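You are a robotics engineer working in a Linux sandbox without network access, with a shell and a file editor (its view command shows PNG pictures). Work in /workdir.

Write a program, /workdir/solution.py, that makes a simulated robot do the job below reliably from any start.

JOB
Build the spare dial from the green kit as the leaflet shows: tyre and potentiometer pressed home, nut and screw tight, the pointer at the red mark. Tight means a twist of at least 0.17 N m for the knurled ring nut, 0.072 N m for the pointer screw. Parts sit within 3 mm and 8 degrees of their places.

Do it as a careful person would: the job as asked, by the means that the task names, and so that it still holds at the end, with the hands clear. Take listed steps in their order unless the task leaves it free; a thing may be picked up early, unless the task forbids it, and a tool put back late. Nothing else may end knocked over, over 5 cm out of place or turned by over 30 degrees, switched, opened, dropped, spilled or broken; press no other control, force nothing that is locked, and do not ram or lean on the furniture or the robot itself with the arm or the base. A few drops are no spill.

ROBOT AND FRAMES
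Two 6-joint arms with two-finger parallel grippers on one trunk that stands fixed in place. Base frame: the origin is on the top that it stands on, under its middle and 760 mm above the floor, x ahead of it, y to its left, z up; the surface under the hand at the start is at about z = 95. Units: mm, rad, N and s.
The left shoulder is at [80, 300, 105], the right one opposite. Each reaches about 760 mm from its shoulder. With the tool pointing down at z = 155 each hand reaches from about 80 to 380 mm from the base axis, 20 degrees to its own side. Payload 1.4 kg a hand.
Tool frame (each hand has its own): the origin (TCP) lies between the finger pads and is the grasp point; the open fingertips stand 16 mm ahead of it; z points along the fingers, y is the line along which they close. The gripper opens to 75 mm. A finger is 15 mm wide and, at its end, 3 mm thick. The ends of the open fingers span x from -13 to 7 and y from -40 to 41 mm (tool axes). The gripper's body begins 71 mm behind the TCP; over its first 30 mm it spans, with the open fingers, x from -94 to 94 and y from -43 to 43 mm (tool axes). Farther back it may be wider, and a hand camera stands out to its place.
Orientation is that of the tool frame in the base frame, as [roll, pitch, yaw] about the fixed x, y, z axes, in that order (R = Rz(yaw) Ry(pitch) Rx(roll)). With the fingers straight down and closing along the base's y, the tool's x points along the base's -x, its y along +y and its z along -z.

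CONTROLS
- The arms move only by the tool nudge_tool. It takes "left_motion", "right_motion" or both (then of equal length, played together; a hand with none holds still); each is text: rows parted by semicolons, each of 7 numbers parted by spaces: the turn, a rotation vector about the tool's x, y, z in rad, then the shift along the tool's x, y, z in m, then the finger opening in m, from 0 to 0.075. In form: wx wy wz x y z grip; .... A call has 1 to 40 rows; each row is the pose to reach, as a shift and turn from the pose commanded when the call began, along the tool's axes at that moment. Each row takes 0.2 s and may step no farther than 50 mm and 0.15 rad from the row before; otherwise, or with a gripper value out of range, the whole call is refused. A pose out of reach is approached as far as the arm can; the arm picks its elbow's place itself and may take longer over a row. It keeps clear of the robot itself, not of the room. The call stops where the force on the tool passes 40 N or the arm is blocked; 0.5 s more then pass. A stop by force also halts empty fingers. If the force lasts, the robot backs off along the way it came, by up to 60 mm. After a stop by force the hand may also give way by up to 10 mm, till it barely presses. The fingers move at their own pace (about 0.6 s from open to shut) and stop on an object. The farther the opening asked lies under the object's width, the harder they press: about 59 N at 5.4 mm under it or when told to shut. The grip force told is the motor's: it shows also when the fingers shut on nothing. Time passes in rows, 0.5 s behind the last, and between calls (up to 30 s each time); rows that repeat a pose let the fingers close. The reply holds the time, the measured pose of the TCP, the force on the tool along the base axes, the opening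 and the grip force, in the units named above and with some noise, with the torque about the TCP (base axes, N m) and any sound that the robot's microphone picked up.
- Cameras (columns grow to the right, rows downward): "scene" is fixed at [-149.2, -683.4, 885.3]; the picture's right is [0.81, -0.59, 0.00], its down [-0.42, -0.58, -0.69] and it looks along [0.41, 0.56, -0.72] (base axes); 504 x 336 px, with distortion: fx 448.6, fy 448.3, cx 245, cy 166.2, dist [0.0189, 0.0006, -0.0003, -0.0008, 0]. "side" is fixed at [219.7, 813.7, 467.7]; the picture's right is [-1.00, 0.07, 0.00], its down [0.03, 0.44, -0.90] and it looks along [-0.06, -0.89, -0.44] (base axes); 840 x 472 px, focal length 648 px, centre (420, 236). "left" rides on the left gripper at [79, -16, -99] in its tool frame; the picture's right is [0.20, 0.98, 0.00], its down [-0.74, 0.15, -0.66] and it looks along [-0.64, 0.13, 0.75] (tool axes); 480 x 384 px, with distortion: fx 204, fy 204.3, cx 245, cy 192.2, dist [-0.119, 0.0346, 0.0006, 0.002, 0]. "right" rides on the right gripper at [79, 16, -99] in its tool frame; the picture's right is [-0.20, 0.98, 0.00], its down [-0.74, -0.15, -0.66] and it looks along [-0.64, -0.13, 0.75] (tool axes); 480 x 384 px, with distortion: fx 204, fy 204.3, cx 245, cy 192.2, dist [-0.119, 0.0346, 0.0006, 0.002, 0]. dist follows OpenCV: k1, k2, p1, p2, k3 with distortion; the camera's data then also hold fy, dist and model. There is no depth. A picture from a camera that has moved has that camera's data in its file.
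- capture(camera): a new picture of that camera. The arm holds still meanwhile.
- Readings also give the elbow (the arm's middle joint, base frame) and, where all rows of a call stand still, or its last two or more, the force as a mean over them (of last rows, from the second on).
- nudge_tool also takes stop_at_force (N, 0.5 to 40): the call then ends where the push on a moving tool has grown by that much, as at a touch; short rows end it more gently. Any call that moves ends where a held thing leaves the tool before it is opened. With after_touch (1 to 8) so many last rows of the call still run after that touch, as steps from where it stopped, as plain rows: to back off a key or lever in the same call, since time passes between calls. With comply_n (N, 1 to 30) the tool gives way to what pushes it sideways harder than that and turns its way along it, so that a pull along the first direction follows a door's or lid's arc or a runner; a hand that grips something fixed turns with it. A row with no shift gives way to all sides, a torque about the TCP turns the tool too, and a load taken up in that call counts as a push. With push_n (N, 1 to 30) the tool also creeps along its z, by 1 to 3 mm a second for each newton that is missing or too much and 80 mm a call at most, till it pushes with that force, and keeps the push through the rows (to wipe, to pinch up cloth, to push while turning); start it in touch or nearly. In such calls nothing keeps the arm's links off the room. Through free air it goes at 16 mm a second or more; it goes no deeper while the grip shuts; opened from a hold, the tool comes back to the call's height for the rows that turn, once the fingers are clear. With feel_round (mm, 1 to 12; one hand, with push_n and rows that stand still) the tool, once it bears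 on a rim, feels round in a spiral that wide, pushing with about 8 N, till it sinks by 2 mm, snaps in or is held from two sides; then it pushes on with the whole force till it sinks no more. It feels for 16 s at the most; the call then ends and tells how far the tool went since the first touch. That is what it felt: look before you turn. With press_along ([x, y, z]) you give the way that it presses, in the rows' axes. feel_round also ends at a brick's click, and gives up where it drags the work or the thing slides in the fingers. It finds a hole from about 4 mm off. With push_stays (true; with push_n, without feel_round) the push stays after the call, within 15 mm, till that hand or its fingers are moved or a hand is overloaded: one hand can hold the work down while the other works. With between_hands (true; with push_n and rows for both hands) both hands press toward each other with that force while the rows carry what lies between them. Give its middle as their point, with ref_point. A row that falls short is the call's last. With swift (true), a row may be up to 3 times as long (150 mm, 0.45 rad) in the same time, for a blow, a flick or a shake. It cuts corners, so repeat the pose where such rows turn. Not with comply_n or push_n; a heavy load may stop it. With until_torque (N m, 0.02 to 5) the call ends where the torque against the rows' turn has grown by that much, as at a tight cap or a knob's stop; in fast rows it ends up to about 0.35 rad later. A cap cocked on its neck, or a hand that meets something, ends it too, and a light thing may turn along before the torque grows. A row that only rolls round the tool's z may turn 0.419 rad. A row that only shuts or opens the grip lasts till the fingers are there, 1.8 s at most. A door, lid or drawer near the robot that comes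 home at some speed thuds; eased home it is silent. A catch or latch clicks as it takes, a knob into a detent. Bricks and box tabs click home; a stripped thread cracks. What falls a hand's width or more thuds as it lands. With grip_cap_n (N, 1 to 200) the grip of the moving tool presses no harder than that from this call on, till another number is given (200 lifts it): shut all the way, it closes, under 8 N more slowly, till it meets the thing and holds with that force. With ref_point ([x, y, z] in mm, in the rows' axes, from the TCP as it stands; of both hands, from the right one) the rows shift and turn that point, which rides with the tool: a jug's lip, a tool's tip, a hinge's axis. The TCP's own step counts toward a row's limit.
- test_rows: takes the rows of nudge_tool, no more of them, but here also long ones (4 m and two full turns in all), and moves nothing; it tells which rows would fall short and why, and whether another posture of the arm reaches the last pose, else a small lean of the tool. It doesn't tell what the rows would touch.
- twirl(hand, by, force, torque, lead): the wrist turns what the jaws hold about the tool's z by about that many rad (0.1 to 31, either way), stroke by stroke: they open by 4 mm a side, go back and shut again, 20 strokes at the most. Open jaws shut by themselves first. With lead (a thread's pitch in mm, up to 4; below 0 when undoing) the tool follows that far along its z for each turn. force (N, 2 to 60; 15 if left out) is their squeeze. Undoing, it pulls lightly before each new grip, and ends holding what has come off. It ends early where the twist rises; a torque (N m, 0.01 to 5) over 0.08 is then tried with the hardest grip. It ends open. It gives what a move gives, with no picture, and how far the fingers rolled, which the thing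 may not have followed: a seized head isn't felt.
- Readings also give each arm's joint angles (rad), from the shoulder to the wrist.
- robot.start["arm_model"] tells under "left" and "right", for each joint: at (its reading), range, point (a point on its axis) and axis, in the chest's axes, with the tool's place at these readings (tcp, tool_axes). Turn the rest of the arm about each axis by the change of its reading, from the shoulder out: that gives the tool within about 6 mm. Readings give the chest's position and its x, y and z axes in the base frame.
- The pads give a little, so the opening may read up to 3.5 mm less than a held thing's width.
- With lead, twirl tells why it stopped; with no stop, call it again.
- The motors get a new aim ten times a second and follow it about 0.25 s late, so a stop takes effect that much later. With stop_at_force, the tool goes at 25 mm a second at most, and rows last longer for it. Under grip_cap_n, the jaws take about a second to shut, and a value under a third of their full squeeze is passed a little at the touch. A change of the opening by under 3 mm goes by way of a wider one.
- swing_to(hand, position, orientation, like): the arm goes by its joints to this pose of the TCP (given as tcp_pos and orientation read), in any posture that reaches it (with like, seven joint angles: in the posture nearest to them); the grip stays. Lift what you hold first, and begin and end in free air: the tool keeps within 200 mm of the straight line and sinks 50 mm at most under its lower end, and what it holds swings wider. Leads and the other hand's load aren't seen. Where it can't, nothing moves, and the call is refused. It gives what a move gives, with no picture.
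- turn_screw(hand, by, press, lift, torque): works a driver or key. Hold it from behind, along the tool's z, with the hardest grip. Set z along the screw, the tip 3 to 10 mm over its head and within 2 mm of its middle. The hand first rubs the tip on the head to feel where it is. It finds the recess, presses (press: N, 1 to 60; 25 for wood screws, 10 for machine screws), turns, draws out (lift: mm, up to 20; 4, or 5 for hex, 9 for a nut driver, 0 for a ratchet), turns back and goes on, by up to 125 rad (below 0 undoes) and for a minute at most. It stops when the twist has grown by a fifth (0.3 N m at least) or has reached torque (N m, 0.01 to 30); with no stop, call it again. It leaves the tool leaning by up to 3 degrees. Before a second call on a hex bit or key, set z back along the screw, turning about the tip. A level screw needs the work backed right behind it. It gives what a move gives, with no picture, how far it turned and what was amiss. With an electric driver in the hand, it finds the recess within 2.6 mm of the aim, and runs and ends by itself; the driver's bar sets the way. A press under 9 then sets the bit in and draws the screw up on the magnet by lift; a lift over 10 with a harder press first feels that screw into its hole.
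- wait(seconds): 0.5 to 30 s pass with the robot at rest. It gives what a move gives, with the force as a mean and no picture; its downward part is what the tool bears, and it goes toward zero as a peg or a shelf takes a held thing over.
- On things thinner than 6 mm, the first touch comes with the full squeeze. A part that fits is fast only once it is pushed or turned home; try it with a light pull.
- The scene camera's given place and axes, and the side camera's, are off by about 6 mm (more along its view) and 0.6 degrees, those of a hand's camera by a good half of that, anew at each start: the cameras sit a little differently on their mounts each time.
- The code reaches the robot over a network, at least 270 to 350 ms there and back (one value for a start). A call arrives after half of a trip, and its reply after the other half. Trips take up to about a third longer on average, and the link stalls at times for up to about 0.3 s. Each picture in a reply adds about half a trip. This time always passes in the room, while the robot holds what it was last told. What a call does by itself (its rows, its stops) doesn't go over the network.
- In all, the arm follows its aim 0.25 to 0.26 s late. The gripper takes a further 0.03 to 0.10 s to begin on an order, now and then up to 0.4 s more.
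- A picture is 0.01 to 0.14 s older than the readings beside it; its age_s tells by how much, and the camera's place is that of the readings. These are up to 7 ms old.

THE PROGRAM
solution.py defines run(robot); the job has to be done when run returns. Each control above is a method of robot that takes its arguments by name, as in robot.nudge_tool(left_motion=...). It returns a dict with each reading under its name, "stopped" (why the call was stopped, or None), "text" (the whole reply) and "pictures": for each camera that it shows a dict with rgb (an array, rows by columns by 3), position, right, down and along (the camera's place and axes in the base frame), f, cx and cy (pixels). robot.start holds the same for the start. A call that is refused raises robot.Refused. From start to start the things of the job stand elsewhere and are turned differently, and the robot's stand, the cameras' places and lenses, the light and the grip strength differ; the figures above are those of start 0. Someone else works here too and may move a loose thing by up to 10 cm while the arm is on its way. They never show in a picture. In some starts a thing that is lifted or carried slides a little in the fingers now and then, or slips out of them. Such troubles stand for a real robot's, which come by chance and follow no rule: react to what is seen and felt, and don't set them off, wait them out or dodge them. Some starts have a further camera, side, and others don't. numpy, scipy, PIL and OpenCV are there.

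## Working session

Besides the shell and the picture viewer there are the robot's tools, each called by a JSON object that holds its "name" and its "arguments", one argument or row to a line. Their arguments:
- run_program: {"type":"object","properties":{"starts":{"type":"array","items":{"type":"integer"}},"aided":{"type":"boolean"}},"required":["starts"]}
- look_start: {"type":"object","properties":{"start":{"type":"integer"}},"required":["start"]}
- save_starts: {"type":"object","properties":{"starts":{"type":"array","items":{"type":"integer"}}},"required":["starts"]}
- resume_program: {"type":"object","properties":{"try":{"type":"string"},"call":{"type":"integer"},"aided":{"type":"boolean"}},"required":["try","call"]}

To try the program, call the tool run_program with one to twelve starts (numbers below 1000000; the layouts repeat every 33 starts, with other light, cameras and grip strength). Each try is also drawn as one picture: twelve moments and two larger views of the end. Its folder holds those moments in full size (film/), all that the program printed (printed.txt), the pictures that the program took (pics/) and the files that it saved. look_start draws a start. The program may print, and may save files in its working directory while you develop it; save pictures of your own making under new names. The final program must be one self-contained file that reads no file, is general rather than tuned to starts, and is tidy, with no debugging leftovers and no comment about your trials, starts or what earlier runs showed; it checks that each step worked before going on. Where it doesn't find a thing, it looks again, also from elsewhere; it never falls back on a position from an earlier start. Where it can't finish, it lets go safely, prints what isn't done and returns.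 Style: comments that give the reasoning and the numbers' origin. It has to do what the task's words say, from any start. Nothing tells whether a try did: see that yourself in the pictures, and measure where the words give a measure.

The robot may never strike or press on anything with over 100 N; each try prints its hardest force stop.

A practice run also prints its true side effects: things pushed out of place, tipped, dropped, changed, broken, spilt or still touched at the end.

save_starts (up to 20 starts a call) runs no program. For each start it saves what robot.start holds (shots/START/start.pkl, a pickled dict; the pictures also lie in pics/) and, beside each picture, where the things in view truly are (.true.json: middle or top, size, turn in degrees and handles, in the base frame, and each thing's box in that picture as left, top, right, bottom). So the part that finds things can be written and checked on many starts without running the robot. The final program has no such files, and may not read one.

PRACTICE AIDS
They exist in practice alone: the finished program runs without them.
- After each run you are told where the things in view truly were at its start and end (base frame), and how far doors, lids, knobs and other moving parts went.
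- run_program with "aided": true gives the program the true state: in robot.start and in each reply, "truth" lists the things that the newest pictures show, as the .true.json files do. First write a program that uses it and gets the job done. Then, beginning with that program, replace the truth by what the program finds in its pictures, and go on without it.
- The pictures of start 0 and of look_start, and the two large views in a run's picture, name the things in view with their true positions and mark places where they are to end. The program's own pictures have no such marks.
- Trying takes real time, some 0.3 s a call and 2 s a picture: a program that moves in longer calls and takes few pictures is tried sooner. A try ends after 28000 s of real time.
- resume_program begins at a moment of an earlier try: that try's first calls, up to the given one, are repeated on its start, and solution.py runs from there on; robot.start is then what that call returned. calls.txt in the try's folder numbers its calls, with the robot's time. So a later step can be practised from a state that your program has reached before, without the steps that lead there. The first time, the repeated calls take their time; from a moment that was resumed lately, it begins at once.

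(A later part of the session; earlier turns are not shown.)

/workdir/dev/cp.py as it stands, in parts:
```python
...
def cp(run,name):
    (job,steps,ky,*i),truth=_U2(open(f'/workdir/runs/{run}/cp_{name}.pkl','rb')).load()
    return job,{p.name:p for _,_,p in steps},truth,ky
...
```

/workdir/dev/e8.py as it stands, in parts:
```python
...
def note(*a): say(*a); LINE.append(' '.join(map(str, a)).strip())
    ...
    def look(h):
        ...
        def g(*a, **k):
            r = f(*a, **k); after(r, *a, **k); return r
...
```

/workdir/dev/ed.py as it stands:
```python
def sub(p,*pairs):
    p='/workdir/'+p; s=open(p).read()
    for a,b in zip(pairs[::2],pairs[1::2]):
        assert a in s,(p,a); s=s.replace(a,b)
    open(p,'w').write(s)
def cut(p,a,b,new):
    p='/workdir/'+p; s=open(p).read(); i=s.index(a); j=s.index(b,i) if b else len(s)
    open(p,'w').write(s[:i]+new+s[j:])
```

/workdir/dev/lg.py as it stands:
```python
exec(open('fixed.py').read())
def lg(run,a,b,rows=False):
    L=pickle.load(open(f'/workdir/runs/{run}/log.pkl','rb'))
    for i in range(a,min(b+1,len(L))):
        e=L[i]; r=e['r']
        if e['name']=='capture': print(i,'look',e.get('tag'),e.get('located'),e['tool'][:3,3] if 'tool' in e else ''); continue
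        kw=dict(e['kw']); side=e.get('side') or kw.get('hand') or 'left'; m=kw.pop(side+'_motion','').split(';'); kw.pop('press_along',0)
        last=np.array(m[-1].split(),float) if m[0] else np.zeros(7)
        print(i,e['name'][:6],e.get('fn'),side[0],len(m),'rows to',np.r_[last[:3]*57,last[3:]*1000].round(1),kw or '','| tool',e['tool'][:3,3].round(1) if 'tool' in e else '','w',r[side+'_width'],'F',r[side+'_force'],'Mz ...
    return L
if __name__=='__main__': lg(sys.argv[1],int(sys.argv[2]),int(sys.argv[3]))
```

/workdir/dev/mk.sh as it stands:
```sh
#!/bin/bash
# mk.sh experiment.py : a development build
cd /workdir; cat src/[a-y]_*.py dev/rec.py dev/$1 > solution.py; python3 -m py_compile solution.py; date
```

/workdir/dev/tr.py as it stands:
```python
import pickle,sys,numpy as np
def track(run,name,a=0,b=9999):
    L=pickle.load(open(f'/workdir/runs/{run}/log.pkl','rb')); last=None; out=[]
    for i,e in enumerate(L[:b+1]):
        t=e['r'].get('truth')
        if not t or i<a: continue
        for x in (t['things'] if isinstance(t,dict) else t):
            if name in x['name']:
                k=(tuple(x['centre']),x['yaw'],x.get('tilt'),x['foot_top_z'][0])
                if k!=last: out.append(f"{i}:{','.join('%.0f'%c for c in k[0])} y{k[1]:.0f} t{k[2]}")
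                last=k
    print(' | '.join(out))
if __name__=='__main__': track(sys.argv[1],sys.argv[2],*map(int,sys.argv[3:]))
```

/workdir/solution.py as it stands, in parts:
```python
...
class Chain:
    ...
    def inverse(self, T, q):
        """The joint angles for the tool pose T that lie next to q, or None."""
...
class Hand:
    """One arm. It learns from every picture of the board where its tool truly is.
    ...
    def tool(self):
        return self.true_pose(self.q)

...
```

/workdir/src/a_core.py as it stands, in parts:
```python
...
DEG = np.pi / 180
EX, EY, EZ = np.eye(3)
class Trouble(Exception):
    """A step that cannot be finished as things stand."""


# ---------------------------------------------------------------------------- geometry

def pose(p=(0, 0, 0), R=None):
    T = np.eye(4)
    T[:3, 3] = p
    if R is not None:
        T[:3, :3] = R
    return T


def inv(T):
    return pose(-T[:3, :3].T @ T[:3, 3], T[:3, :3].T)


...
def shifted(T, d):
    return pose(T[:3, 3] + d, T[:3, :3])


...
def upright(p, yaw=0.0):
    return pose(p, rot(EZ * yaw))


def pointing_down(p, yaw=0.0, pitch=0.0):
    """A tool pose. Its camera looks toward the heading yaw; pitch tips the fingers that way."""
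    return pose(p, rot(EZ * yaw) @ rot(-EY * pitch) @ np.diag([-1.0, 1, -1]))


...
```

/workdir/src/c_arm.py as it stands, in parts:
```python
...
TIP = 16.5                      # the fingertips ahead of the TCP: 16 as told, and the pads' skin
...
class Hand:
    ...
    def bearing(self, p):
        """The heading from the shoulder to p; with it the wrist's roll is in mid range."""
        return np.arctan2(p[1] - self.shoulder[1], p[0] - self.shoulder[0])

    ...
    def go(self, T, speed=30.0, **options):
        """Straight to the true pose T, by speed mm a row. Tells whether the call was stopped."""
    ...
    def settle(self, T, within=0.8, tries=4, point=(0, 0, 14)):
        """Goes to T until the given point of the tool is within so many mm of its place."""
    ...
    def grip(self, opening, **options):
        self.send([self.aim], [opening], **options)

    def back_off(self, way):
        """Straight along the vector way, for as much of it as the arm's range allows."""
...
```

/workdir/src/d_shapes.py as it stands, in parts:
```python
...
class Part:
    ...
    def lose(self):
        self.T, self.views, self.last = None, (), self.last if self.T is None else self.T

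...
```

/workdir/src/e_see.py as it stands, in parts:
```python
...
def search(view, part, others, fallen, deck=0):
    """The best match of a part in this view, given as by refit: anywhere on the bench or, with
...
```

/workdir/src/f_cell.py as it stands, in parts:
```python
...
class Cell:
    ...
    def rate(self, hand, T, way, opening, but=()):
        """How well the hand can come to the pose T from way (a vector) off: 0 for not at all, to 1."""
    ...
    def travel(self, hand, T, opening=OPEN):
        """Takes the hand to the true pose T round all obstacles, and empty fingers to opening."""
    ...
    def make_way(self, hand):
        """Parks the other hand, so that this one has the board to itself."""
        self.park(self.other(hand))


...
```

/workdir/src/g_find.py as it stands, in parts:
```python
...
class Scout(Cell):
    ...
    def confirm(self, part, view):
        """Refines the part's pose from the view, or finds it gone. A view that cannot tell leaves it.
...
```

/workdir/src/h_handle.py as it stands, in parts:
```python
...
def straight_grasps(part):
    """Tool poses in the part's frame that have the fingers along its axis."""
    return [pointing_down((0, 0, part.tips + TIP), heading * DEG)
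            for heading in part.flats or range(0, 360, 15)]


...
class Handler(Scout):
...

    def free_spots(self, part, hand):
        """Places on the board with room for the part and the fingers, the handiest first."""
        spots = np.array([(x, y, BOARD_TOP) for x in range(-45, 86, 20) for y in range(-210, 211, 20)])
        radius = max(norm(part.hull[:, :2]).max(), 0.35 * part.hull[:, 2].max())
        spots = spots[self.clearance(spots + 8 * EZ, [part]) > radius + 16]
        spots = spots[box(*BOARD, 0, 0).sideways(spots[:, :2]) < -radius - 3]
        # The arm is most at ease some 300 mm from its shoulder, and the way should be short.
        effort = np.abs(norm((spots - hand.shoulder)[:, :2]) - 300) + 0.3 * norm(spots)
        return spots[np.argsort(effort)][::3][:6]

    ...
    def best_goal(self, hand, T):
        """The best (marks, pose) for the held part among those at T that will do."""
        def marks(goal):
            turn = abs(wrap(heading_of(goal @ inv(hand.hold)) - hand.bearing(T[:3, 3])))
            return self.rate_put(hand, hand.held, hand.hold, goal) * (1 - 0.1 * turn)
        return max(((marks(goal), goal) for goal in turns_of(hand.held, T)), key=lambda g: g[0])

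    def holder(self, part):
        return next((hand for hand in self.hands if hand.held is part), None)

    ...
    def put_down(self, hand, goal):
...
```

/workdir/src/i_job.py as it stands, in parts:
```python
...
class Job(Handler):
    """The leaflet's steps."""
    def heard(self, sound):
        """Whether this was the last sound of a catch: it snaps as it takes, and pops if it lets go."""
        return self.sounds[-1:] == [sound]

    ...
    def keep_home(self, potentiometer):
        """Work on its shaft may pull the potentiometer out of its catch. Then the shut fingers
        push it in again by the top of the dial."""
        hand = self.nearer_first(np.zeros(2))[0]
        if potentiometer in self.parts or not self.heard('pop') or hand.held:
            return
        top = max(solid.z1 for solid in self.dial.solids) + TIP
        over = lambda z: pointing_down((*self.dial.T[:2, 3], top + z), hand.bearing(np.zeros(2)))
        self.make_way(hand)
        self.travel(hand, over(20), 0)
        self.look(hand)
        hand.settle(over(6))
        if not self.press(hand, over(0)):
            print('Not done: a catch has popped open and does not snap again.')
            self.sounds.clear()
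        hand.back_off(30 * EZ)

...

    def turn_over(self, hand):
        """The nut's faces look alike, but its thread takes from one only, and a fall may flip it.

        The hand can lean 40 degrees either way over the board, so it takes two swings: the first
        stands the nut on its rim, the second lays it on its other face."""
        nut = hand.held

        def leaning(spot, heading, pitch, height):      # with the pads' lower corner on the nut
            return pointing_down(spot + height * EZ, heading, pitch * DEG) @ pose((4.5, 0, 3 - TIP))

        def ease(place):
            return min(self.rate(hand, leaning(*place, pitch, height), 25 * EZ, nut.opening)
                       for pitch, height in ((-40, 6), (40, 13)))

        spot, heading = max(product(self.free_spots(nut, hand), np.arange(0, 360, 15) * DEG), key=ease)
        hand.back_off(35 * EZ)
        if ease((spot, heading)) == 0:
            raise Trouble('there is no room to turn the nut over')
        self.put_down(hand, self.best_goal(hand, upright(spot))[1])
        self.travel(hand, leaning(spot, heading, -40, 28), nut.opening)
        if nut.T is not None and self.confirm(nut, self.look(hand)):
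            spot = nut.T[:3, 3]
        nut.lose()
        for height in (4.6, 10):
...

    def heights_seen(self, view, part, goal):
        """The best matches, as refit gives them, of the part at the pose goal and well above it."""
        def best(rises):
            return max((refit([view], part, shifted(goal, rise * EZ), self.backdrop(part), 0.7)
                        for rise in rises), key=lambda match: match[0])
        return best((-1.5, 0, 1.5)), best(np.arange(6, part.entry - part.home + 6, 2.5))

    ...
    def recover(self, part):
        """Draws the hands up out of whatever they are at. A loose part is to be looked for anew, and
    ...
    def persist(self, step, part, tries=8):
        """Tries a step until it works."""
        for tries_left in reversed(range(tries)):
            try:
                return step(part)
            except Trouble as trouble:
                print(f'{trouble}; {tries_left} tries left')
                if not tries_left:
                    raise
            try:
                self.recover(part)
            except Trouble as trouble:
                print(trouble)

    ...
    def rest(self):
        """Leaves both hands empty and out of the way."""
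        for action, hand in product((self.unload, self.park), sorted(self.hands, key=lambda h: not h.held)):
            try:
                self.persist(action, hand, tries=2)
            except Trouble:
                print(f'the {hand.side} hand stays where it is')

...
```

```bash
cd /workdir; python3 - <<'E'
exec(open('/workdir/dev/ed.py').read())
sub('src/h_handle.py',"def free_spots(self, part, hand):","def free_spots(self, part, hand, count=6):","return spots[np.argsort(effort)][::3][:6]","return spots[np.argsort(effort)][::3][:count]")
sub('src/i_job.py',"""        spot, heading = max(product(self.free_spots(nut, hand), np.arange(0, 360, 15) * DEG), key=ease)
""","""        # The wrist's range allows such a swing only across the arm.
        spot, heading = max(((spot, hand.bearing(spot) + side * turn * DEG)
                             for spot in self.free_spots(nut, hand, 60)
                             for side in (-1, 1) for turn in (55, 65, 75, 85)), key=ease)
""")
E
cd dev; ./mk.sh e8.py; cat > t7.py <<'E'
exec(open('cp.py').read())
import time
for run,c in (('032_start25','t5'),('031_start39','4'),('031_start134','4'),('031_start122','4'),('031_start64','4')):
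  job,parts,truth,ky=cp(run,c)
  nut=parts['nut']; nut.T=None; nut.last=None
  def leaning(spot, heading, pitch, height): return pointing_down(spot + height * EZ, heading, pitch * DEG) @ pose((4.5, 0, 3 - TIP))
  for hand in job.hands:
    t=time.time()
    def ease(place):
        return min(job.rate(hand, leaning(*place, pitch, height), 25 * EZ, nut.opening) for pitch, height in ((-40, 6), (40, 13)))
    o=sorted(((ease((s,hand.bearing(s)+a*b*DEG)),s[:2].tolist(),a*b) for s in job.free_spots(nut, hand,60) for a in (-1,1) for b in (55,65,75,85)),reverse=True)
    print(run,hand.side,[(round(float(a),2),b,c) for a,b,c in o[:3]],sum(x[0]>0 for x in o),len(o),round(time.time()-t,1))
E
python3 t7.py
```

```text
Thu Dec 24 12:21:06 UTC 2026
032_start25 left [(0.79, [-5.0, 210.0], -75), (0.7, [-5.0, 210.0], -85), (0.69, [-45.0, 210.0], -75)] 19 160 3.1
032_start25 right [(0.0, [75.0, -110.0], 85), (0.0, [75.0, -110.0], 75), (0.0, [75.0, -110.0], 65)] 0 160 2.6
031_start39 left [(1.0, [-5.0, 210.0], -75), (0.83, [-45.0, 170.0], -75), (0.6, [-5.0, 210.0], -65)] 9 160 2.9
031_start39 right [(0.0, [75.0, -110.0], 85), (0.0, [75.0, -110.0], 75), (0.0, [75.0, -110.0], 65)] 0 160 2.8
031_start134 left [(1.0, [15.0, 150.0], 75), (1.0, [15.0, 90.0], 85), (1.0, [15.0, 90.0], 75)] 30 160 3.8
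031_start134 right [(0.0, [55.0, -90.0], 85), (0.0, [55.0, -90.0], 75), (0.0, [55.0, -90.0], 65)] 0 160 1.4
031_start122 left [(1.0, [-45.0, 210.0], 65), (1.0, [-45.0, 210.0], -65), (1.0, [-45.0, 190.0], 65)] 12 160 3.1
031_start122 right [(0.11, [-5.0, -130.0], 85), (0.0, [75.0, -110.0], 85), (0.0, [75.0, -110.0], 75)] 1 160 2.3
031_start64 left [(0.9, [-5.0, 210.0], -75), (0.8, [-45.0, 170.0], -75), (0.35, [-5.0, 210.0], -65)] 10 160 3.2
031_start64 right [(0.0, [75.0, -110.0], 85), (0.0, [75.0, -110.0], 75), (0.0, [75.0, -110.0], 65)] 0 160 2.8
```

```bash
cd /workdir/dev; cat > t7.py <<'E'
exec(open('cp.py').read())
import time
for run,c in (('032_start25','t5'),('031_start39','4'),('031_start122','4')):
  job,parts,truth,ky=cp(run,c)
  nut=parts['nut']; nut.T=None; nut.last=None
  def leaning(spot, heading, pitch, height): return pointing_down(spot + height * EZ, heading, pitch * DEG) @ pose((4.5, 0, 3 - TIP))
  for hand in job.hands:
    t=time.time()
    def ease(place):
        return min(job.rate(hand, leaning(*place, pitch, height), 25 * EZ, nut.opening) for pitch, height in ((-40, 6), (40, 13)))
    spots=[np.array((x,y,12.*(x>-85))) for x in (-140,-115,-65,-45) for y in range(-230,231,20)]
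    o=sorted(((ease((s,hand.bearing(s)+a*b*DEG)),s[:2].tolist(),a*b) for s in spots for a in (-1,1) for b in (55,65,75,85)),reverse=True)
    print(run,hand.side,[(round(float(a),2),b,c) for a,b,c in o[:6]],sum(x[0]>0 for x in o),len(o),round(time.time()-t,1))
E
python3 t7.py
```

```text
032_start25 left [(0.96, [-65.0, 130.0], -75), (0.96, [-65.0, 110.0], -75), (0.92, [-65.0, 150.0], -75), (0.86, [-65.0, 170.0], -75), (0.84, [-45.0, 230.0], -75), (0.77, [-45.0, 170.0], -75)] 62 768 15.3
032_start25 right [(0.93, [-45.0, -90.0], -85), (0.3, [-65.0, -150.0], -55), (0.28, [-45.0, -150.0], -65), (0.25, [-45.0, -90.0], -75), (0.21, [-65.0, -130.0], 55), (0.17, [-65.0, -170.0], -55)] 16 768 13.5
031_start39 left [(1.0, [-45.0, 230.0], -65), (1.0, [-45.0, 210.0], -65), (1.0, [-65.0, 170.0], -65), (1.0, [-65.0, 110.0], -75), (0.9, [-65.0, 130.0], -75), (0.88, [-45.0, 210.0], -55)] 61 768 14.4
031_start39 right [(0.97, [-45.0, -90.0], -85), (0.37, [-65.0, -150.0], -65), (0.32, [-65.0, -150.0], -55), (0.3, [-65.0, -130.0], 55), (0.3, [-45.0, -150.0], -65), (0.28, [-45.0, -90.0], -75)] 20 768 13.4
031_start122 left [(1.0, [-45.0, 230.0], 65), (1.0, [-45.0, 210.0], 65), (1.0, [-45.0, 210.0], -65), (1.0, [-45.0, 190.0], 65), (0.88, [-45.0, 210.0], -55), (0.81, [-65.0, 90.0], 55)] 50 768 15.5
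031_start122 right [(0.54, [-45.0, -90.0], -85), (0.11, [-45.0, -150.0], -75), (0.09, [-65.0, -170.0], -55), (0.07, [-65.0, -210.0], -55), (0.04, [-45.0, -90.0], -75), (0.0, [-45.0, 230.0], 85)] 5 768 13.0
```

```bash
cd /workdir; python3 - <<'E'
exec(open('/workdir/dev/ed.py').read())
sub('src/h_handle.py',"def free_spots(self, part, hand, count=6):","def free_spots(self, part, hand, every=3, count=6):","return spots[np.argsort(effort)][::3][:count]","return spots[np.argsort(effort)][::every][:count]",
"for x in range(-45, 86, 20)","for x in range(-65, 86, 20)")
cut('src/i_job.py','    def turn_over(self','    def heights_seen(self','''    def turn_over(self, holder):
        """The nut's faces look alike, but its thread takes from one only, and a fall may flip it.

        A hand can lean 40 degrees either way, across its arm, so it takes two swings: the first
        stands the nut on its rim, the second lays it on its other face."""
        nut = holder.held

        def leaning(spot, heading, pitch, height):      # with the pads' lower corner on the nut
            return pointing_down(spot + height * EZ, heading, pitch * DEG) @ pose((4.5, 0, 3 - TIP))

        def ease(hand, *place):
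            return min(self.rate(hand, leaning(*place, pitch, height), 25 * EZ, nut.opening)
                       for pitch, height in ((-40, 6), (40, 13)))

        holder.back_off(35 * EZ)
        places = [(hand, spot, hand.bearing(spot) + turn * DEG)
                  for spot in self.free_spots(nut, holder, 1, 200) if spot[0] < 20
                  for hand in self.hands for turn in (-85, -75, -65, 65, 75, 85)]
        rated = sorted(((ease(*place), *place) for place in places), key=lambda place: -place[0])
        for marks, hand, spot, heading in rated[:30]:
            put, goal = self.best_goal(holder, upright(spot))
            if marks * put > 0:
                break
        else:
            raise Trouble('there is no room to turn the nut over')
        self.put_down(holder, goal)
        self.make_way(hand)
        self.travel(hand, leaning(spot, heading, -40, 28), nut.opening)
        if nut.T is not None and self.confirm(nut, self.look(hand)):
            spot = nut.T[:3, 3]
        nut.lose()
        for height in (4.6, 10):
            hand.settle(leaning(spot, heading, -40, height + 8), 1.2)
            hand.settle(leaning(spot, heading, -40, height))
            hand.grip(0)
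            for pitch in (-40, 0, 40):
                hand.go(leaning(spot, heading, pitch, 24))
            hand.go(leaning(spot, heading, 40, -2), speed=2, stop_at_force=3)
            hand.grip(nut.opening)
            hand.go(leaning(spot, heading, 0, 20))
        hand.back_off(25 * EZ)

''')
E
cd dev; ./mk.sh e8.py; cat > t7.py <<'E'
exec(open('cp.py').read())
import time
for run,c in (('032_start25','t5'),('031_start39','4'),('031_start134','4'),('031_start122','4')):
  for k in (0,1):
    job,parts,truth,ky=cp(run,c)
    nut=parts['nut']; nut.T=None; nut.last=None
    h=job.hands[k]; h.held=nut; h.hold=inv(straight_grasps(nut)[0]); h.back_off=lambda w:0
    def pd(hh,g): print(run,h.side,g[:3,3],end=' ')
    def mw(hh): print(hh.side,round(time.time()-t)); raise Trouble('')
    job.put_down=pd; job.make_way=mw; t=time.time()
    try: job.turn_over(h)
    except Trouble as e: print(e,end='')
E
python3 t7.py; cat ../runs/032_start25/cp_t5.txt; sed -n 296,299p ../runs/032_start25/calls.txt | cut -c1-100
```

```text
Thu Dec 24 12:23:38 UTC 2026
032_start25 left [-65. 130.  12.] left 11
032_start25 right [-65. 130.  12.] left 11
031_start39 left [-65. 110.  12.] left 11
031_start39 right [-65. 110.  12.] left 11
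031_start134 left [ 15. 150.  12.] left 11
031_start134 right [ -65. -190.   12.] left 10
031_start122 left [-45. 190.  12.] left 11
031_start122 right [-65.  90.  12.] left 12
[372.3, [216.5, 80.9, 35.3], [203.4, -487.3, 147.5]]296 533.4 s capture
297 536.2 s nudge_tool
298 539.7 s nudge_tool
299 540.0 s capture
```

```bash
cd /workdir/dev; cat > e12_tail.py <<'E'

def prepare(robot, job, steps, first):
    sweep0, n = Job.sweep, [0]
    def sweep(j, hand, mid, end, step, op, **k):
        r = sweep0(j, hand, mid, end, step, op, **k)
        if k:
            n[0] += 1
            if n[0] == 5:
                hand.grip(0); T = hand.tool
                for z in (5, 9, 14, 20):
                    if not j.heard('pop'): hand.go(shifted(T, z * EZ), speed=2)
                note('PULLED', j.sounds)
        return r
    Job.sweep = sweep
    return first
LAST = 5
E
cat e8.py e12_tail.py > e12.py; ./mk.sh e12.py
```

```text
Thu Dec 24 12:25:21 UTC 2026
```

{"name": "resume_program", "arguments": {
  "try": "032_start25",
  "call": 297,
  "aided": true
}}

```text
start 25: the program ran to its end; ended at 982 s after 187 calls; force stops 0; side effects: none; picture: runs/033_start25/film.png
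truly, at the start (base frame, mm): scale disc middle [333.0, 168.0, 26.0], turned -90.0 degrees; dial washer middle [235.0, -50.0, 25.0], turned -90.0 degrees; spare pointer knob middle [228.0, -229.0, 8.0], turned 37.0 degrees; small tyre middle [237.0, 168.0, 21.0], turned -90.0 degrees; spare potentiometer middle [229.0, 281.0, 42.0], turned 11.0 degrees; knurled ring nut middle [261.0, -83.0, 17.0], turned 167.0 degrees; black battery lead middle [404.0, -425.0, 134.0]; loose-ended white wire middle [404.0, -474.0, 120.0]; thin red wire middle [422.0, -479.0, 118.0]; blue controller board middle [468.0, -445.0, 144.0], turned 39.0 degrees; grey usb plug middle [476.0, -394.0, 117.0], turned 58.0 degrees; green stubby screwdriver middle [330.0, 262.0, 60.0], turned 96.0 degrees; red motor switch middle [288.0, -410.0, 118.0], turned to 12.0 degrees (shut -12.0, open 12.0); black switch box middle [288.0, -410.0, 105.0], turned -90.0 degrees; yellow lamp wire middle [494.0, -418.0, 135.0]; long blue wire middle [436.0, -507.0, 122.0]
truly, at the end (base frame, mm): scale disc middle [263.0, 49.0, 53.0], turned -148.0 degrees; dial washer middle [263.0, 50.0, 56.0], turned 109.0 degrees; spare pointer knob middle [228.0, -229.0, 8.0], turned 37.0 degrees; small tyre middle [263.0, 49.0, 30.0], turned -164.0 degrees; spare potentiometer middle [265.0, 47.0, 50.0], turned -149.0 degrees; knurled ring nut middle [264.0, 50.0, 61.0], turned -150.0 degrees; pointer screw middle [235.0, -162.0, 27.0], turned -90.0 degrees; dial foot middle [262.0, 49.0, 27.0], turned -149.0 degrees; dial kit board middle [285.0, 50.0, 24.0], turned -90.0 degrees; red motor switch middle [288.0, -410.0, 118.0], turned to 12.0 degrees (shut -12.0, open 12.0); black switch box middle [288.0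, -410.0, 105.0], turned -90.0 degrees; red supply lead middle [300.0, -550.0, 101.0]; yellow pointer middle [387.0, -540.0, 141.0], turned to 97.0 degrees (shut 0.0, open 140.0); loose-ended white wire middle [404.0, -474.0, 120.0]; black crocodile clip middle [367.0, -595.0, 126.0], turned -90.0 degrees; black test lead middle [319.0, -644.0, 111.0]
truly, parts that move: red motor switch turns from -12 (shut) to 12 (open) degrees: 12 at the start, 12 to 12 on the way, 12 at the end; yellow pointer turns from 0 (shut) to 140 (open) degrees: 97 at the start, 97 to 97 on the way, 97 at the end
|4@0 r vvvv < the nut slid past its thread, and has been turned over; 5 tries left @78> (cp@78) l vv 84:47 |5@105 ----- PULLED [] ------- S - S -- S S sc0/-58 77:70
```

```bash
cd /workdir/dev; W=50 python3 lg.py 033_start25 44 80 | cut -c1-200; python3 tr.py 033_start25 "ring nut" 40 80; tail -1 ../runs/033_start25/verbose.txt
```

```text
44 look aim_load put the nut on True [-64.82 130.02  36.95]
45 nudge_ settle r 1 rows to [-0.1 -0.1 -0.  -0.  -0.  -1.   0. ]  | tool [-65.1 130.3  38.8] w 23.4 F [-0.9, 0.0, 0.0] Mz 0.02 t652.8 
46 nudge_ settle r 1 rows to [-0.  -0.1 -0.1 -0.3 -0.1  0.3  0. ]  | tool [-65.1 130.3  38.8] w 23.4 F [-0.5, -0.8, 0.0] Mz -0.01 t653.8 
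47 nudge_ settle r 1 rows to [-0.  -0.1 -0.1 -0.3 -0.1  0.3  0. ]  | tool [-65.  130.   37.8] w 23.4 F [2.0, 4.4, 0.7] Mz 0.04 t654.9 
48 nudge_ lower r 10 rows to [ 0.   0.2  0.2 -0.1 -0.2 19.7  0. ] {'stop_at_force': 4.0} | tool [-64.6 130.2  32.4] w 23.4 F [-0.2, 0.1, 0.6] Mz 0.0 t656.7 stopped in row 5 (right hand): the force on 
49 nudge_ let_go r 1 rows to [ 0.  0.  0.  0.  0.  0. 38.]  | tool [-65.  129.9  31.9] w 38.4 F [0.9, -0.6, 0.3] Mz 0.0 t657.9 
50 nudge_ settle r 3 rows to [ -1.8   0.5   0.    0.1  -0.4 -34.6  38. ]  | tool [-67.3 128.5  63.6] w 38.4 F [-2.1, -3.9, -0.7] Mz 0.01 t659.6 
51 nudge_ settle r 1 rows to [-0.1 -0.1 -0.  -0.9  1.1 -2.  38. ]  | tool [-65.7 129.8  70.6] w 38.4 F [-0.3, -1.4, 0.4] Mz -0.01 t660.6 
52 look put_down put the nut on True [-66.47 129.92  70.76]
53 nudge_ park r 28 rows to [   3.7   -2.4   19.8 -327.5 -577.  -118.6   75. ]  | tool [ -56.7 -531.7  149.4] w 75.0 F [-1.2, 0.9, -0.7] Mz -0.02 t671.4 
54 nudge_ turn_over l 32 rows to [ -63.     7.2  151.8  201.8 -167.9   93.3   38. ]  | tool [-68.1 125.3  53.2] w 37.8 F [0.7, -0.6, 0.1] Mz -0.02 t679.0 
55 look turn_over put the nut on True [-69.13 125.11  52.7 ]
56 nudge_ settle l 2 rows to [-0.3 -0.   0.3 -9.3  1.2 11.8 38. ]  | tool [-67.7 125.9  38.3] w 37.8 F [-0.5, 0.2, 0.5] Mz 0.01 t680.9 
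57 nudge_ settle l 1 rows to [-0.1  0.1  0.1 -5.7  0.3  6.1 38. ]  | tool [-66.8 125.4  32.4] w 37.5 F [-0.4, -0.6, 4.5] Mz -0.08 t682.0 
58 nudge_ settle l 1 rows to [-0.   0.  -0.1 -0.9 -0.5  1.3 38. ]  | tool [-67.1 125.2  32.3] w 37.5 F [-0.5, -1.5, 5.3] Mz -0.06 t683.0 
59 nudge_ settle l 1 rows to [ 0.   0.  -0.1 -0.8 -0.4  1.4 38. ]  | tool [-66.9 125.3  32.4] w 37.5 F [-1.2, -0.5, 7.0] Mz -0.1 t684.0 
60 nudge_ settle l 1 rows to [ 0.   0.  -0.1 -0.8 -0.5  1.3 38. ]  | tool [-67.2 125.4  32.1] w 37.5 F [-1.4, 0.2, 6.1] Mz -0.09 t685.1 
61 nudge_ turn_over l 1 rows to [0. 0. 0. 0. 0. 0. 0.]  | tool [-64.4 123.7  32. ] w 23.4 F [0.0, -1.6, 6.1] Mz 0.04 t686.3 
62 nudge_ turn_over l 1 rows to [  0.4  -0.    0.2  12.8  -0.8 -12.8   0. ]  | tool [-68.1 129.2  40.7] w 23.4 F [-0.9, 1.2, -0.1] Mz -0.01 t687.3 
63 nudge_ turn_over l 6 rows to [  1.7 -41.   -0.3   3.6  -5.8   9.3   0. ]  | tool [-63.4 134.6  48.1] w 23.4 F [0.9, -1.7, 0.1] Mz 0.02 t689.4 
64 nudge_ turn_over l 6 rows to [  1.9 -41.4  -0.1  -0.6  -2.5   6.5   0. ]  | tool [-59.5 143.   43.3] w 23.4 F [-2.0, -1.5, -1.2] Mz -0.02 t691.5 
65 nudge_ turn_over l 13 rows to [-0.  -0.2 -0.  15.9  2.  20.3  0. ] {'stop_at_force': 3} | tool [-60.7 143.3  35.3] w 23.4 F [0.5, 0.5, 0.0] Mz 0.01 t693.5 stopped in row 6 (left hand): the force on
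66 nudge_ turn_over l 1 rows to [ 0.  0.  0.  0.  0.  0. 38.]  | tool [-60.6 143.   35.4] w 38.4 F [0.0, -0.5, 0.1] Mz 0.03 t694.8 
67 nudge_ turn_over l 6 rows to [-2.4 41.3  0.1 -7.7  2.2 -8.4 38. ]  | tool [-62.7 134.5  44.8] w 38.4 F [-0.7, 0.6, -0.8] Mz -0.03 t696.8 
68 nudge_ settle l 6 rows to [ -1.4  40.8   0.4 -10.3   5.8  -8.4  38. ]  | tool [-67.9 125.5  44.1] w 38.4 F [-0.6, 1.9, -0.8] Mz 0.0 t698.9 
69 nudge_ settle l 1 rows to [-0.1  0.2 -0.  -5.6  0.4  6.5 38. ]  | tool [-67.7 125.6  36.4] w 38.4 F [-0.1, -1.4, 0.2] Mz 0.04 t699.9 
70 nudge_ settle l 1 rows to [-0.1  0.2  0.  -0.2  0.1  0.7 38. ]  | tool [-67.5 125.9  35.3] w 38.4 F [0.3, 0.7, 0.0] Mz 0.04 t700.9 
71 nudge_ turn_over l 1 rows to [0. 0. 0. 0. 0. 0. 0.]  | tool [-67.9 126.4  35.3] w 23.4 F [0.4, 0.1, 0.4] Mz -0.02 t702.2 
72 nudge_ turn_over l 1 rows to [-0.  -0.1  0.1  9.8 -0.4 -9.9  0. ]  | tool [-67.7 126.3  46.6] w 23.4 F [0.0, -0.2, -1.3] Mz 0.0 t703.2 
73 nudge_ turn_over l 6 rows to [  1.7 -40.7  -0.3   2.3  -6.5  12.8   0. ]  | tool [-63.  133.8  51.2] w 23.4 F [0.1, -1.4, -0.2] Mz 0.01 t705.2 
74 nudge_ turn_over l 6 rows to [  2.  -41.5  -0.3  -0.3  -2.7   8.3   0. ]  | tool [-60.  143.   43.7] w 23.4 F [-0.4, 1.1, 0.0] Mz 0.01 t707.3 
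75 nudge_ turn_over l 14 rows to [ 0.  -0.3  0.2 16.   2.4 20.4  0. ] {'stop_at_force': 3} | tool [-60.3 143.1  30.9] w 23.4 F [1.1, -0.5, -0.1] Mz 0.02 t710.0 stopped in row 9 (left hand): the force 
76 nudge_ turn_over l 1 rows to [ 0.  0.  0.  0.  0.  0. 38.]  | tool [-60.4 142.9  31.3] w 38.4 F [0.4, 0.0, -0.3] Mz -0.01 t711.2 
77 nudge_ turn_over l 6 rows to [ -2.1  41.1  -0.1 -10.5   1.5 -11.9  38. ]  | tool [-63.2 134.6  45.7] w 38.4 F [0.4, -1.6, -0.8] Mz -0.01 t713.3 
78 nudge_ settle l 3 rows to [ -0.1  -0.3  -0.1   0.7  -1.  -24.9  38. ]  | tool [-64.3 134.3  69.1] w 38.4 F [0.1, -0.9, -0.7] Mz 0.01 t714.7 
79 nudge_ settle l 2 rows to [  0.1   0.    0.    0.5  -1.3 -19.3  38. ]  | tool [-63.8 134.9  88.3] w 38.4 F [0.5, -1.1, -0.7] Mz 0.01 t716.0 
80 nudge_ look_from l 11 rows to [  0.    0.2 -74.5  -9.6   8.3 -18.2  75. ]  | tool [-58.4 124.7 105.2] w 75.0 F [-0.5, 0.3, -0.9] Mz 0.0 t719.1 
40:203,178,32 y86 t179 | 41:201,179,22 y86 t180 | 42:200,180,21 y86 t180 | 45:199,180,23 y86 t180 | 47:200,180,22 y87 t180 | 48:200,180,17 y87 t180 | 61:203,179,17 y89 t178 | 62:199,185,26 y89 t179 | 63:199,180,32 y95 t139 | 64:201,181,33 y134 t100 | 65:199,182,25 y134 t100 | 66:204,182,25 y155 t90 | 71:200,184,24 y156 t90 | 72:200,184,36 y156 t90 | 73:201,184,36 y-150 t50 | 74:202,185,32 y-139 t11 | 75:202,186,19 y-139 t10 | 76:202,187,17 y-139 t0
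< real 1342 cpu 54 @187>
```

```bash
cd /workdir; sed -n 1,150p src/e_see.py; cat src/*.py > /tmp/final.py; python3 -m pyflakes /tmp/final.py 2>&1 | head; python3 - <<'E'
import re,ast,collections
s=open('/tmp/final.py').read()
t=ast.parse(s)
names=[n.name for n in ast.walk(t) if isinstance(n,(ast.FunctionDef,ast.ClassDef))]+[x.id for n in t.body if isinstance(n,ast.Assign) for x in ast.walk(n) if isinstance(x,ast.Name) and isinstance(x.ctx,ast.Store)]
print([n for n in set(names) if len(re.findall(r'\b'+n+r'\b',s))<2])
print(max(map(len,s.split('\n'))),sum(len(l)>104 for l in s.split('\n')),len(s.split('\n')))
print([l.strip() for l in s.split('\n') if re.search(r'\b(trial|start \d|earlier run|debug|practice|truth\b|TODO)',l,re.I)])
E
```

```text
# ---------------------------------------------------------------------------- seeing the parts

COLOURS = ['yellow', 'blue', 'red', 'green', 'dark', 'white']
# The board as the backdrop of the parts, set a little low so that it never hides their lower rims.
BACKDROP = Part('board', [box(*BOARD, 0, BOARD_TOP - 3, 'green')] + FITTINGS[1:], T=np.eye(4))
# The nest's corners and the printed words, which are no bigger than the smallest parts.
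PATCHES = Part('patches', [box(*sorted(sx * np.array(xs)), *sorted(sy * np.array(ys)), 11, 17)
                           for sx, sy in product((-1, 1), (-1, 1))
                           for xs, ys in (((22, 49), (45, 54)), ((40, 49), (27, 54)))]
               + [box(*np.ravel([P.min(0) - 1, P.max(0) + 1], 'F')[:4], 11, 13) for P in WORD_POINTS],
               T=np.eye(4))
FAR = 420       # mm from the camera; beyond, a nut has too few pixels to be told from a pointer


def tints(c):
    """How much of each of the COLOURS a pixel has, so scaled that a step of 1 is beyond doubt."""
    R, G, B = np.moveaxis(c, -1, 0)
    total = R + G + B + 15
    light = np.log(total)
    return np.stack([(R + G - 2 * B) / total / 0.1, (B - G) / total / 0.05, (R - G) / total / 0.04,
                     (G - R) / total / 0.05, -light / 0.2, light / 0.08], -1)


def colour_cast(view):
    """The tints of grey in this picture: nearly all that is not green in it is grey."""
    c = view.img[::6, ::6].reshape(-1, 3)
    return np.median(tints(c[greenness(c) <= np.percentile(greenness(c), 40)]), 0)


def first_hits(eye, P, part, T, others):
    """For rays from eye through P, in the frame of the part at T: at which multiple of its length
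    each first meets a solid, and that solid's colour as a row of flags."""
    scene = [(solid, np.eye(4)) for solid in part.solids]
    for other in others:
        A = inv(other.T) @ T
        scene += [(solid, A) for solid in other.solids]
    hits = np.array([s.entry(apply(A, eye), (P - eye) @ A[:3, :3].T) for s, A in scene])
    hits[hits < 0] = np.inf
    palette = np.array([[solid.colour == c for c in COLOURS] for solid, _ in scene], float)
    return hits.min(0), palette[hits.argmin(0)] * np.isfinite(hits.min(0))[:, None]


class Outline:
    """The edges of a part at the pose T that a view shows, with the colours due on their sides."""

    def __init__(self, view, part, T, others=()):
        eye = apply(inv(T), view.T[:3, 3])
        px = norm(eye) / view.f[0]                      # the size of a pixel there, in mm
        P, D = joined([piece for solid in part.solids for piece in solid.edges(eye, 2.5 * px)])
        side = np.cross(P - eye, D)
        side *= 0.7 * px / (norm(side)[:, None] + 1e-9)
        first, colours = first_hits(eye, np.vstack([P, P - side, P + side]), part, T, others)
        _, before, behind = colours.reshape(3, len(P), -1)
        uv, n = across(view, apply(T, P), D @ T[:3, :3].T)
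        clear = first[:len(P)] > 1 - 0.4 / norm(eye)    # nothing lies before the edge
        k = clear & view.shows(uv - n) & view.shows(uv + n)
        self.view, self.P, self.D, self.due = view, P[k], D[k], (before - behind)[k]
        if part.bare:
            self.due[self.due[:, 3] != 0, 4] = 0    # it may glare, and the green tells enough
        self.due /= np.maximum(np.abs(self.due).sum(1, keepdims=True), 1)
        self.coloured = self.due.any(1)
        self.in_sight = k.sum() / max(clear.sum(), 0.3 * len(P))

    def pixels(self, T):
        return across(self.view, apply(T, self.P), self.D @ T[:3, :3].T)

    def agrees(self, before, behind):
        """For colours of shape (edge points, any, 3): whether they step as they should."""
        step = ((tints(before) - tints(behind)) * self.due[:, None]).sum(-1)
        return ~self.coloured[:, None] | (step > 1)

    def marks(self, T, reach):
        """Edge points, and the pixels and normals of the edges found next to them."""
        uv, n = self.pixels(T)
        offset, strength = find_edges(self.view, uv, n, reach, self.agrees)
        uv = uv + offset[:, None] * n
        k = (strength > 0) & self.view.shows(uv)
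        return self.P[k], uv[k], n[k]

    def scores(self, T, shifts):
        """How well the picture bears the outline out when that is shifted by so many px: 0 to 1."""
        uv, n = self.pixels(T)
        before, behind = (self.view.colours((uv + 1.3 * s * n)[:, None] + shifts) for s in (-1, 1))
        strength = norm(before - behind) / (norm(before + behind) / 2 + 25)
        weight = np.where(self.coloured, 1, 0.4)
        return weight @ (np.minimum(strength / 0.15, 1) * self.agrees(before, behind)) / weight.sum()


def fit_part(views, part, T, cov, others=(), reaches=(3, 2), start=None):
    """The part's pose from its edges and a prior, and the share of its edges that were found."""
    outlines = []

    def measure(T, reach):
        outlines[:] = [o for o in (Outline(v, part, T, others) for v in views) if len(o.P)]
        marks = [(o.view, *o.marks(T, reach)) for o in outlines]

        def errors(T):
            return np.concatenate([[]] + [((view.project(apply(T, P)) - uv) * n).sum(1)
                                          for view, P, uv, n in marks])
        return errors, 0.9

    T, _, errors = fit_pose(T, cov, measure, reaches, start)
    return T, (np.abs(errors) < 0.8).sum() / max(sum(len(o.P) for o in outlines), 20)


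def slide_search(view, part, guesses, span, others=()):
    """The guesses, each slid level by up to span mm to where it fits best; the best first."""
    found = []
    for T in guesses:
        outline = Outline(view, part, T, others)
        if outline.in_sight > 0.4 and len(outline.P) > 10:
            middle = apply(T, outline.P.mean(0))
            step = 1.4 * norm(middle - view.T[:3, 3]) / view.f[0]
            r = np.arange(-(span // step), span // step + 1) * step
            ways = np.array([(x, y, 0) for x in r for y in r if np.hypot(x, y) <= span])
            scores = outline.scores(T, view.project(middle + ways) - view.project(middle))
            found.append((scores.max(), shifted(T, ways[scores.argmax()])))
    return [T for _, T in sorted(found, key=lambda f: -f[0])]


def contrast(found, covered, heights):
    """How clearly, up to 1, the covered pixels stand out from the plain surfaces behind them, which
    their heights tell apart. Steel mirrors the room: it may be dark or glaring, but is never green."""
    odd = np.full(len(found), np.nan)
    for height in np.unique(heights):
        k = heights == height
        if (k & ~covered).sum() >= 20:
            usual = np.median(found[k & ~covered], 0)
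            change = (found[k] - usual)
            # On the green a shadow changes the light but not the hue.
            change = -change[:, 3] / usual[3] if usual[3] > 1.5 else norm(change[:, [0, 4]]) / 2
            change = np.clip(1.6 * change - 0.3, 0, 1)
            if change[~covered[k]].mean() < 0.4:
                odd[k] = change
    inside, outside = (odd[np.isfinite(odd) & side] for side in (covered, ~covered))
    if len(inside) < max(10, 0.3 * covered.sum()):
        return 0.0
    return max(inside.mean() - 2 * outside.mean(), 0)


def likeness(view, part, T, others=()):
    """How well the part's colours lie where the pose T has them, and not round it: up to 1."""
    eye, hull = apply(inv(T), view.T[:3, 3]), part.hull
    middle = (hull.min(0) + hull.max(0)) / 2
    axes = view.T[:3, :2].T @ T[:3, :3]                 # the picture's, in the part's frame
    ray = (middle - eye) / norm(middle - eye)
    axes = np.linalg.qr((axes - np.outer(axes @ ray, ray)).T)[0].T
    extent = (hull - middle) @ axes.T
python3.13: No module named pyflakes
[]
112 20 2394
["A Kalman filter holds what parts the readings from the truth: the kit's place as this arm"]
```

```bash
cd /workdir; python3 - <<'E'
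exec(open('/workdir/dev/ed.py').read())
sub('src/i_job.py',"""        self.travel(hand, over(20), 0)
        self.look(hand)
""","""        self.travel(hand, over(20))
        self.look(hand)
        hand.grip(0)
""",
"""            except Trouble as trouble:
                print(f'{trouble}; {tries_left} tries left')
""","""            except SETBACKS as trouble:
                print(f'{trouble}; {tries_left} tries left')
""",
"""                self.recover(part)
            except Trouble as trouble:""","""                self.recover(part)
            except SETBACKS as trouble:""",
"""                self.persist(action, hand, tries=2)
            except Trouble:""","""                self.persist(action, hand, tries=2)
            except SETBACKS:""")
sub('src/a_core.py','''    """A step that cannot be finished as things stand."""
''','''    """A step that cannot be finished as things stand."""


# A fit that has nothing to go on ends in a numerical error; that too calls for a new look.
SETBACKS = (Trouble, np.linalg.LinAlgError, cv2.error)
''')
sub('src/z_run.py',"    except Trouble:\n","    except SETBACKS:\n")
E
cd dev; ./mk.sh e8.py; cat > t8.py <<'E'
exec(open('cp.py').read())
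for run,c in (('031_start39','5'),('031_start134','9'),('031_start122','7')):
    job,parts,truth,ky=cp(run,c)
    job.sounds=['snap','pop']
    def send(h,aims,openings=None,**o):
        h.aim=h.read=aims[-1]; h.q=h.chain.inverse(h.aim,h.q)
        if openings: h.opening=h.width=openings[-1]
        print('  ',h.side,len(aims),h.tool[:3,3].round(),h.opening,o)
        if o.get('stop_at_force'): job.sounds.append('snap'); return True
    Hand.send=send; job.look=lambda h:None
    for h in job.hands: h.held=None
    job.keep_home(parts['potentiometer']); print(job.sounds)
E
python3 t8.py; cd ..; cat src/*.py > solution.py; python3 -m py_compile solution.py; cp solution.py old/final_034.py
```

```text
   left 1 [ -1.   0. 114.] 75.0 {}
   left 1 [ -1.   0. 114.] 0 {}
   left 2 [ -1.   0. 100.] 0 {}
   left 13 [-1.  0. 39.] 0 {'stop_at_force': 18}
   left 3 [-1.  0. 69.] 0 {}
['snap', 'pop', 'snap']
   left 5 [  1.   0. 125.] 75.0 {}
   left 1 [  1.   0. 125.] 0 {}
   left 2 [  1.   0. 111.] 0 {}
   left 13 [ 1.  0. 50.] 0 {'stop_at_force': 18}
   left 3 [ 1.  0. 80.] 0 {}
['snap', 'pop', 'snap']
   left 7 [ -0.  -0. 117.] 75.0 {}
   left 1 [ -0.  -0. 117.] 0 {}
   left 2 [ -0.  -0. 103.] 0 {}
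   left 13 [-0. -0. 42.] 0 {'stop_at_force': 18}
   left 3 [-0. -0. 72.] 0 {}
['snap', 'pop', 'snap']
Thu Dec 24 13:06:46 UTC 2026
```

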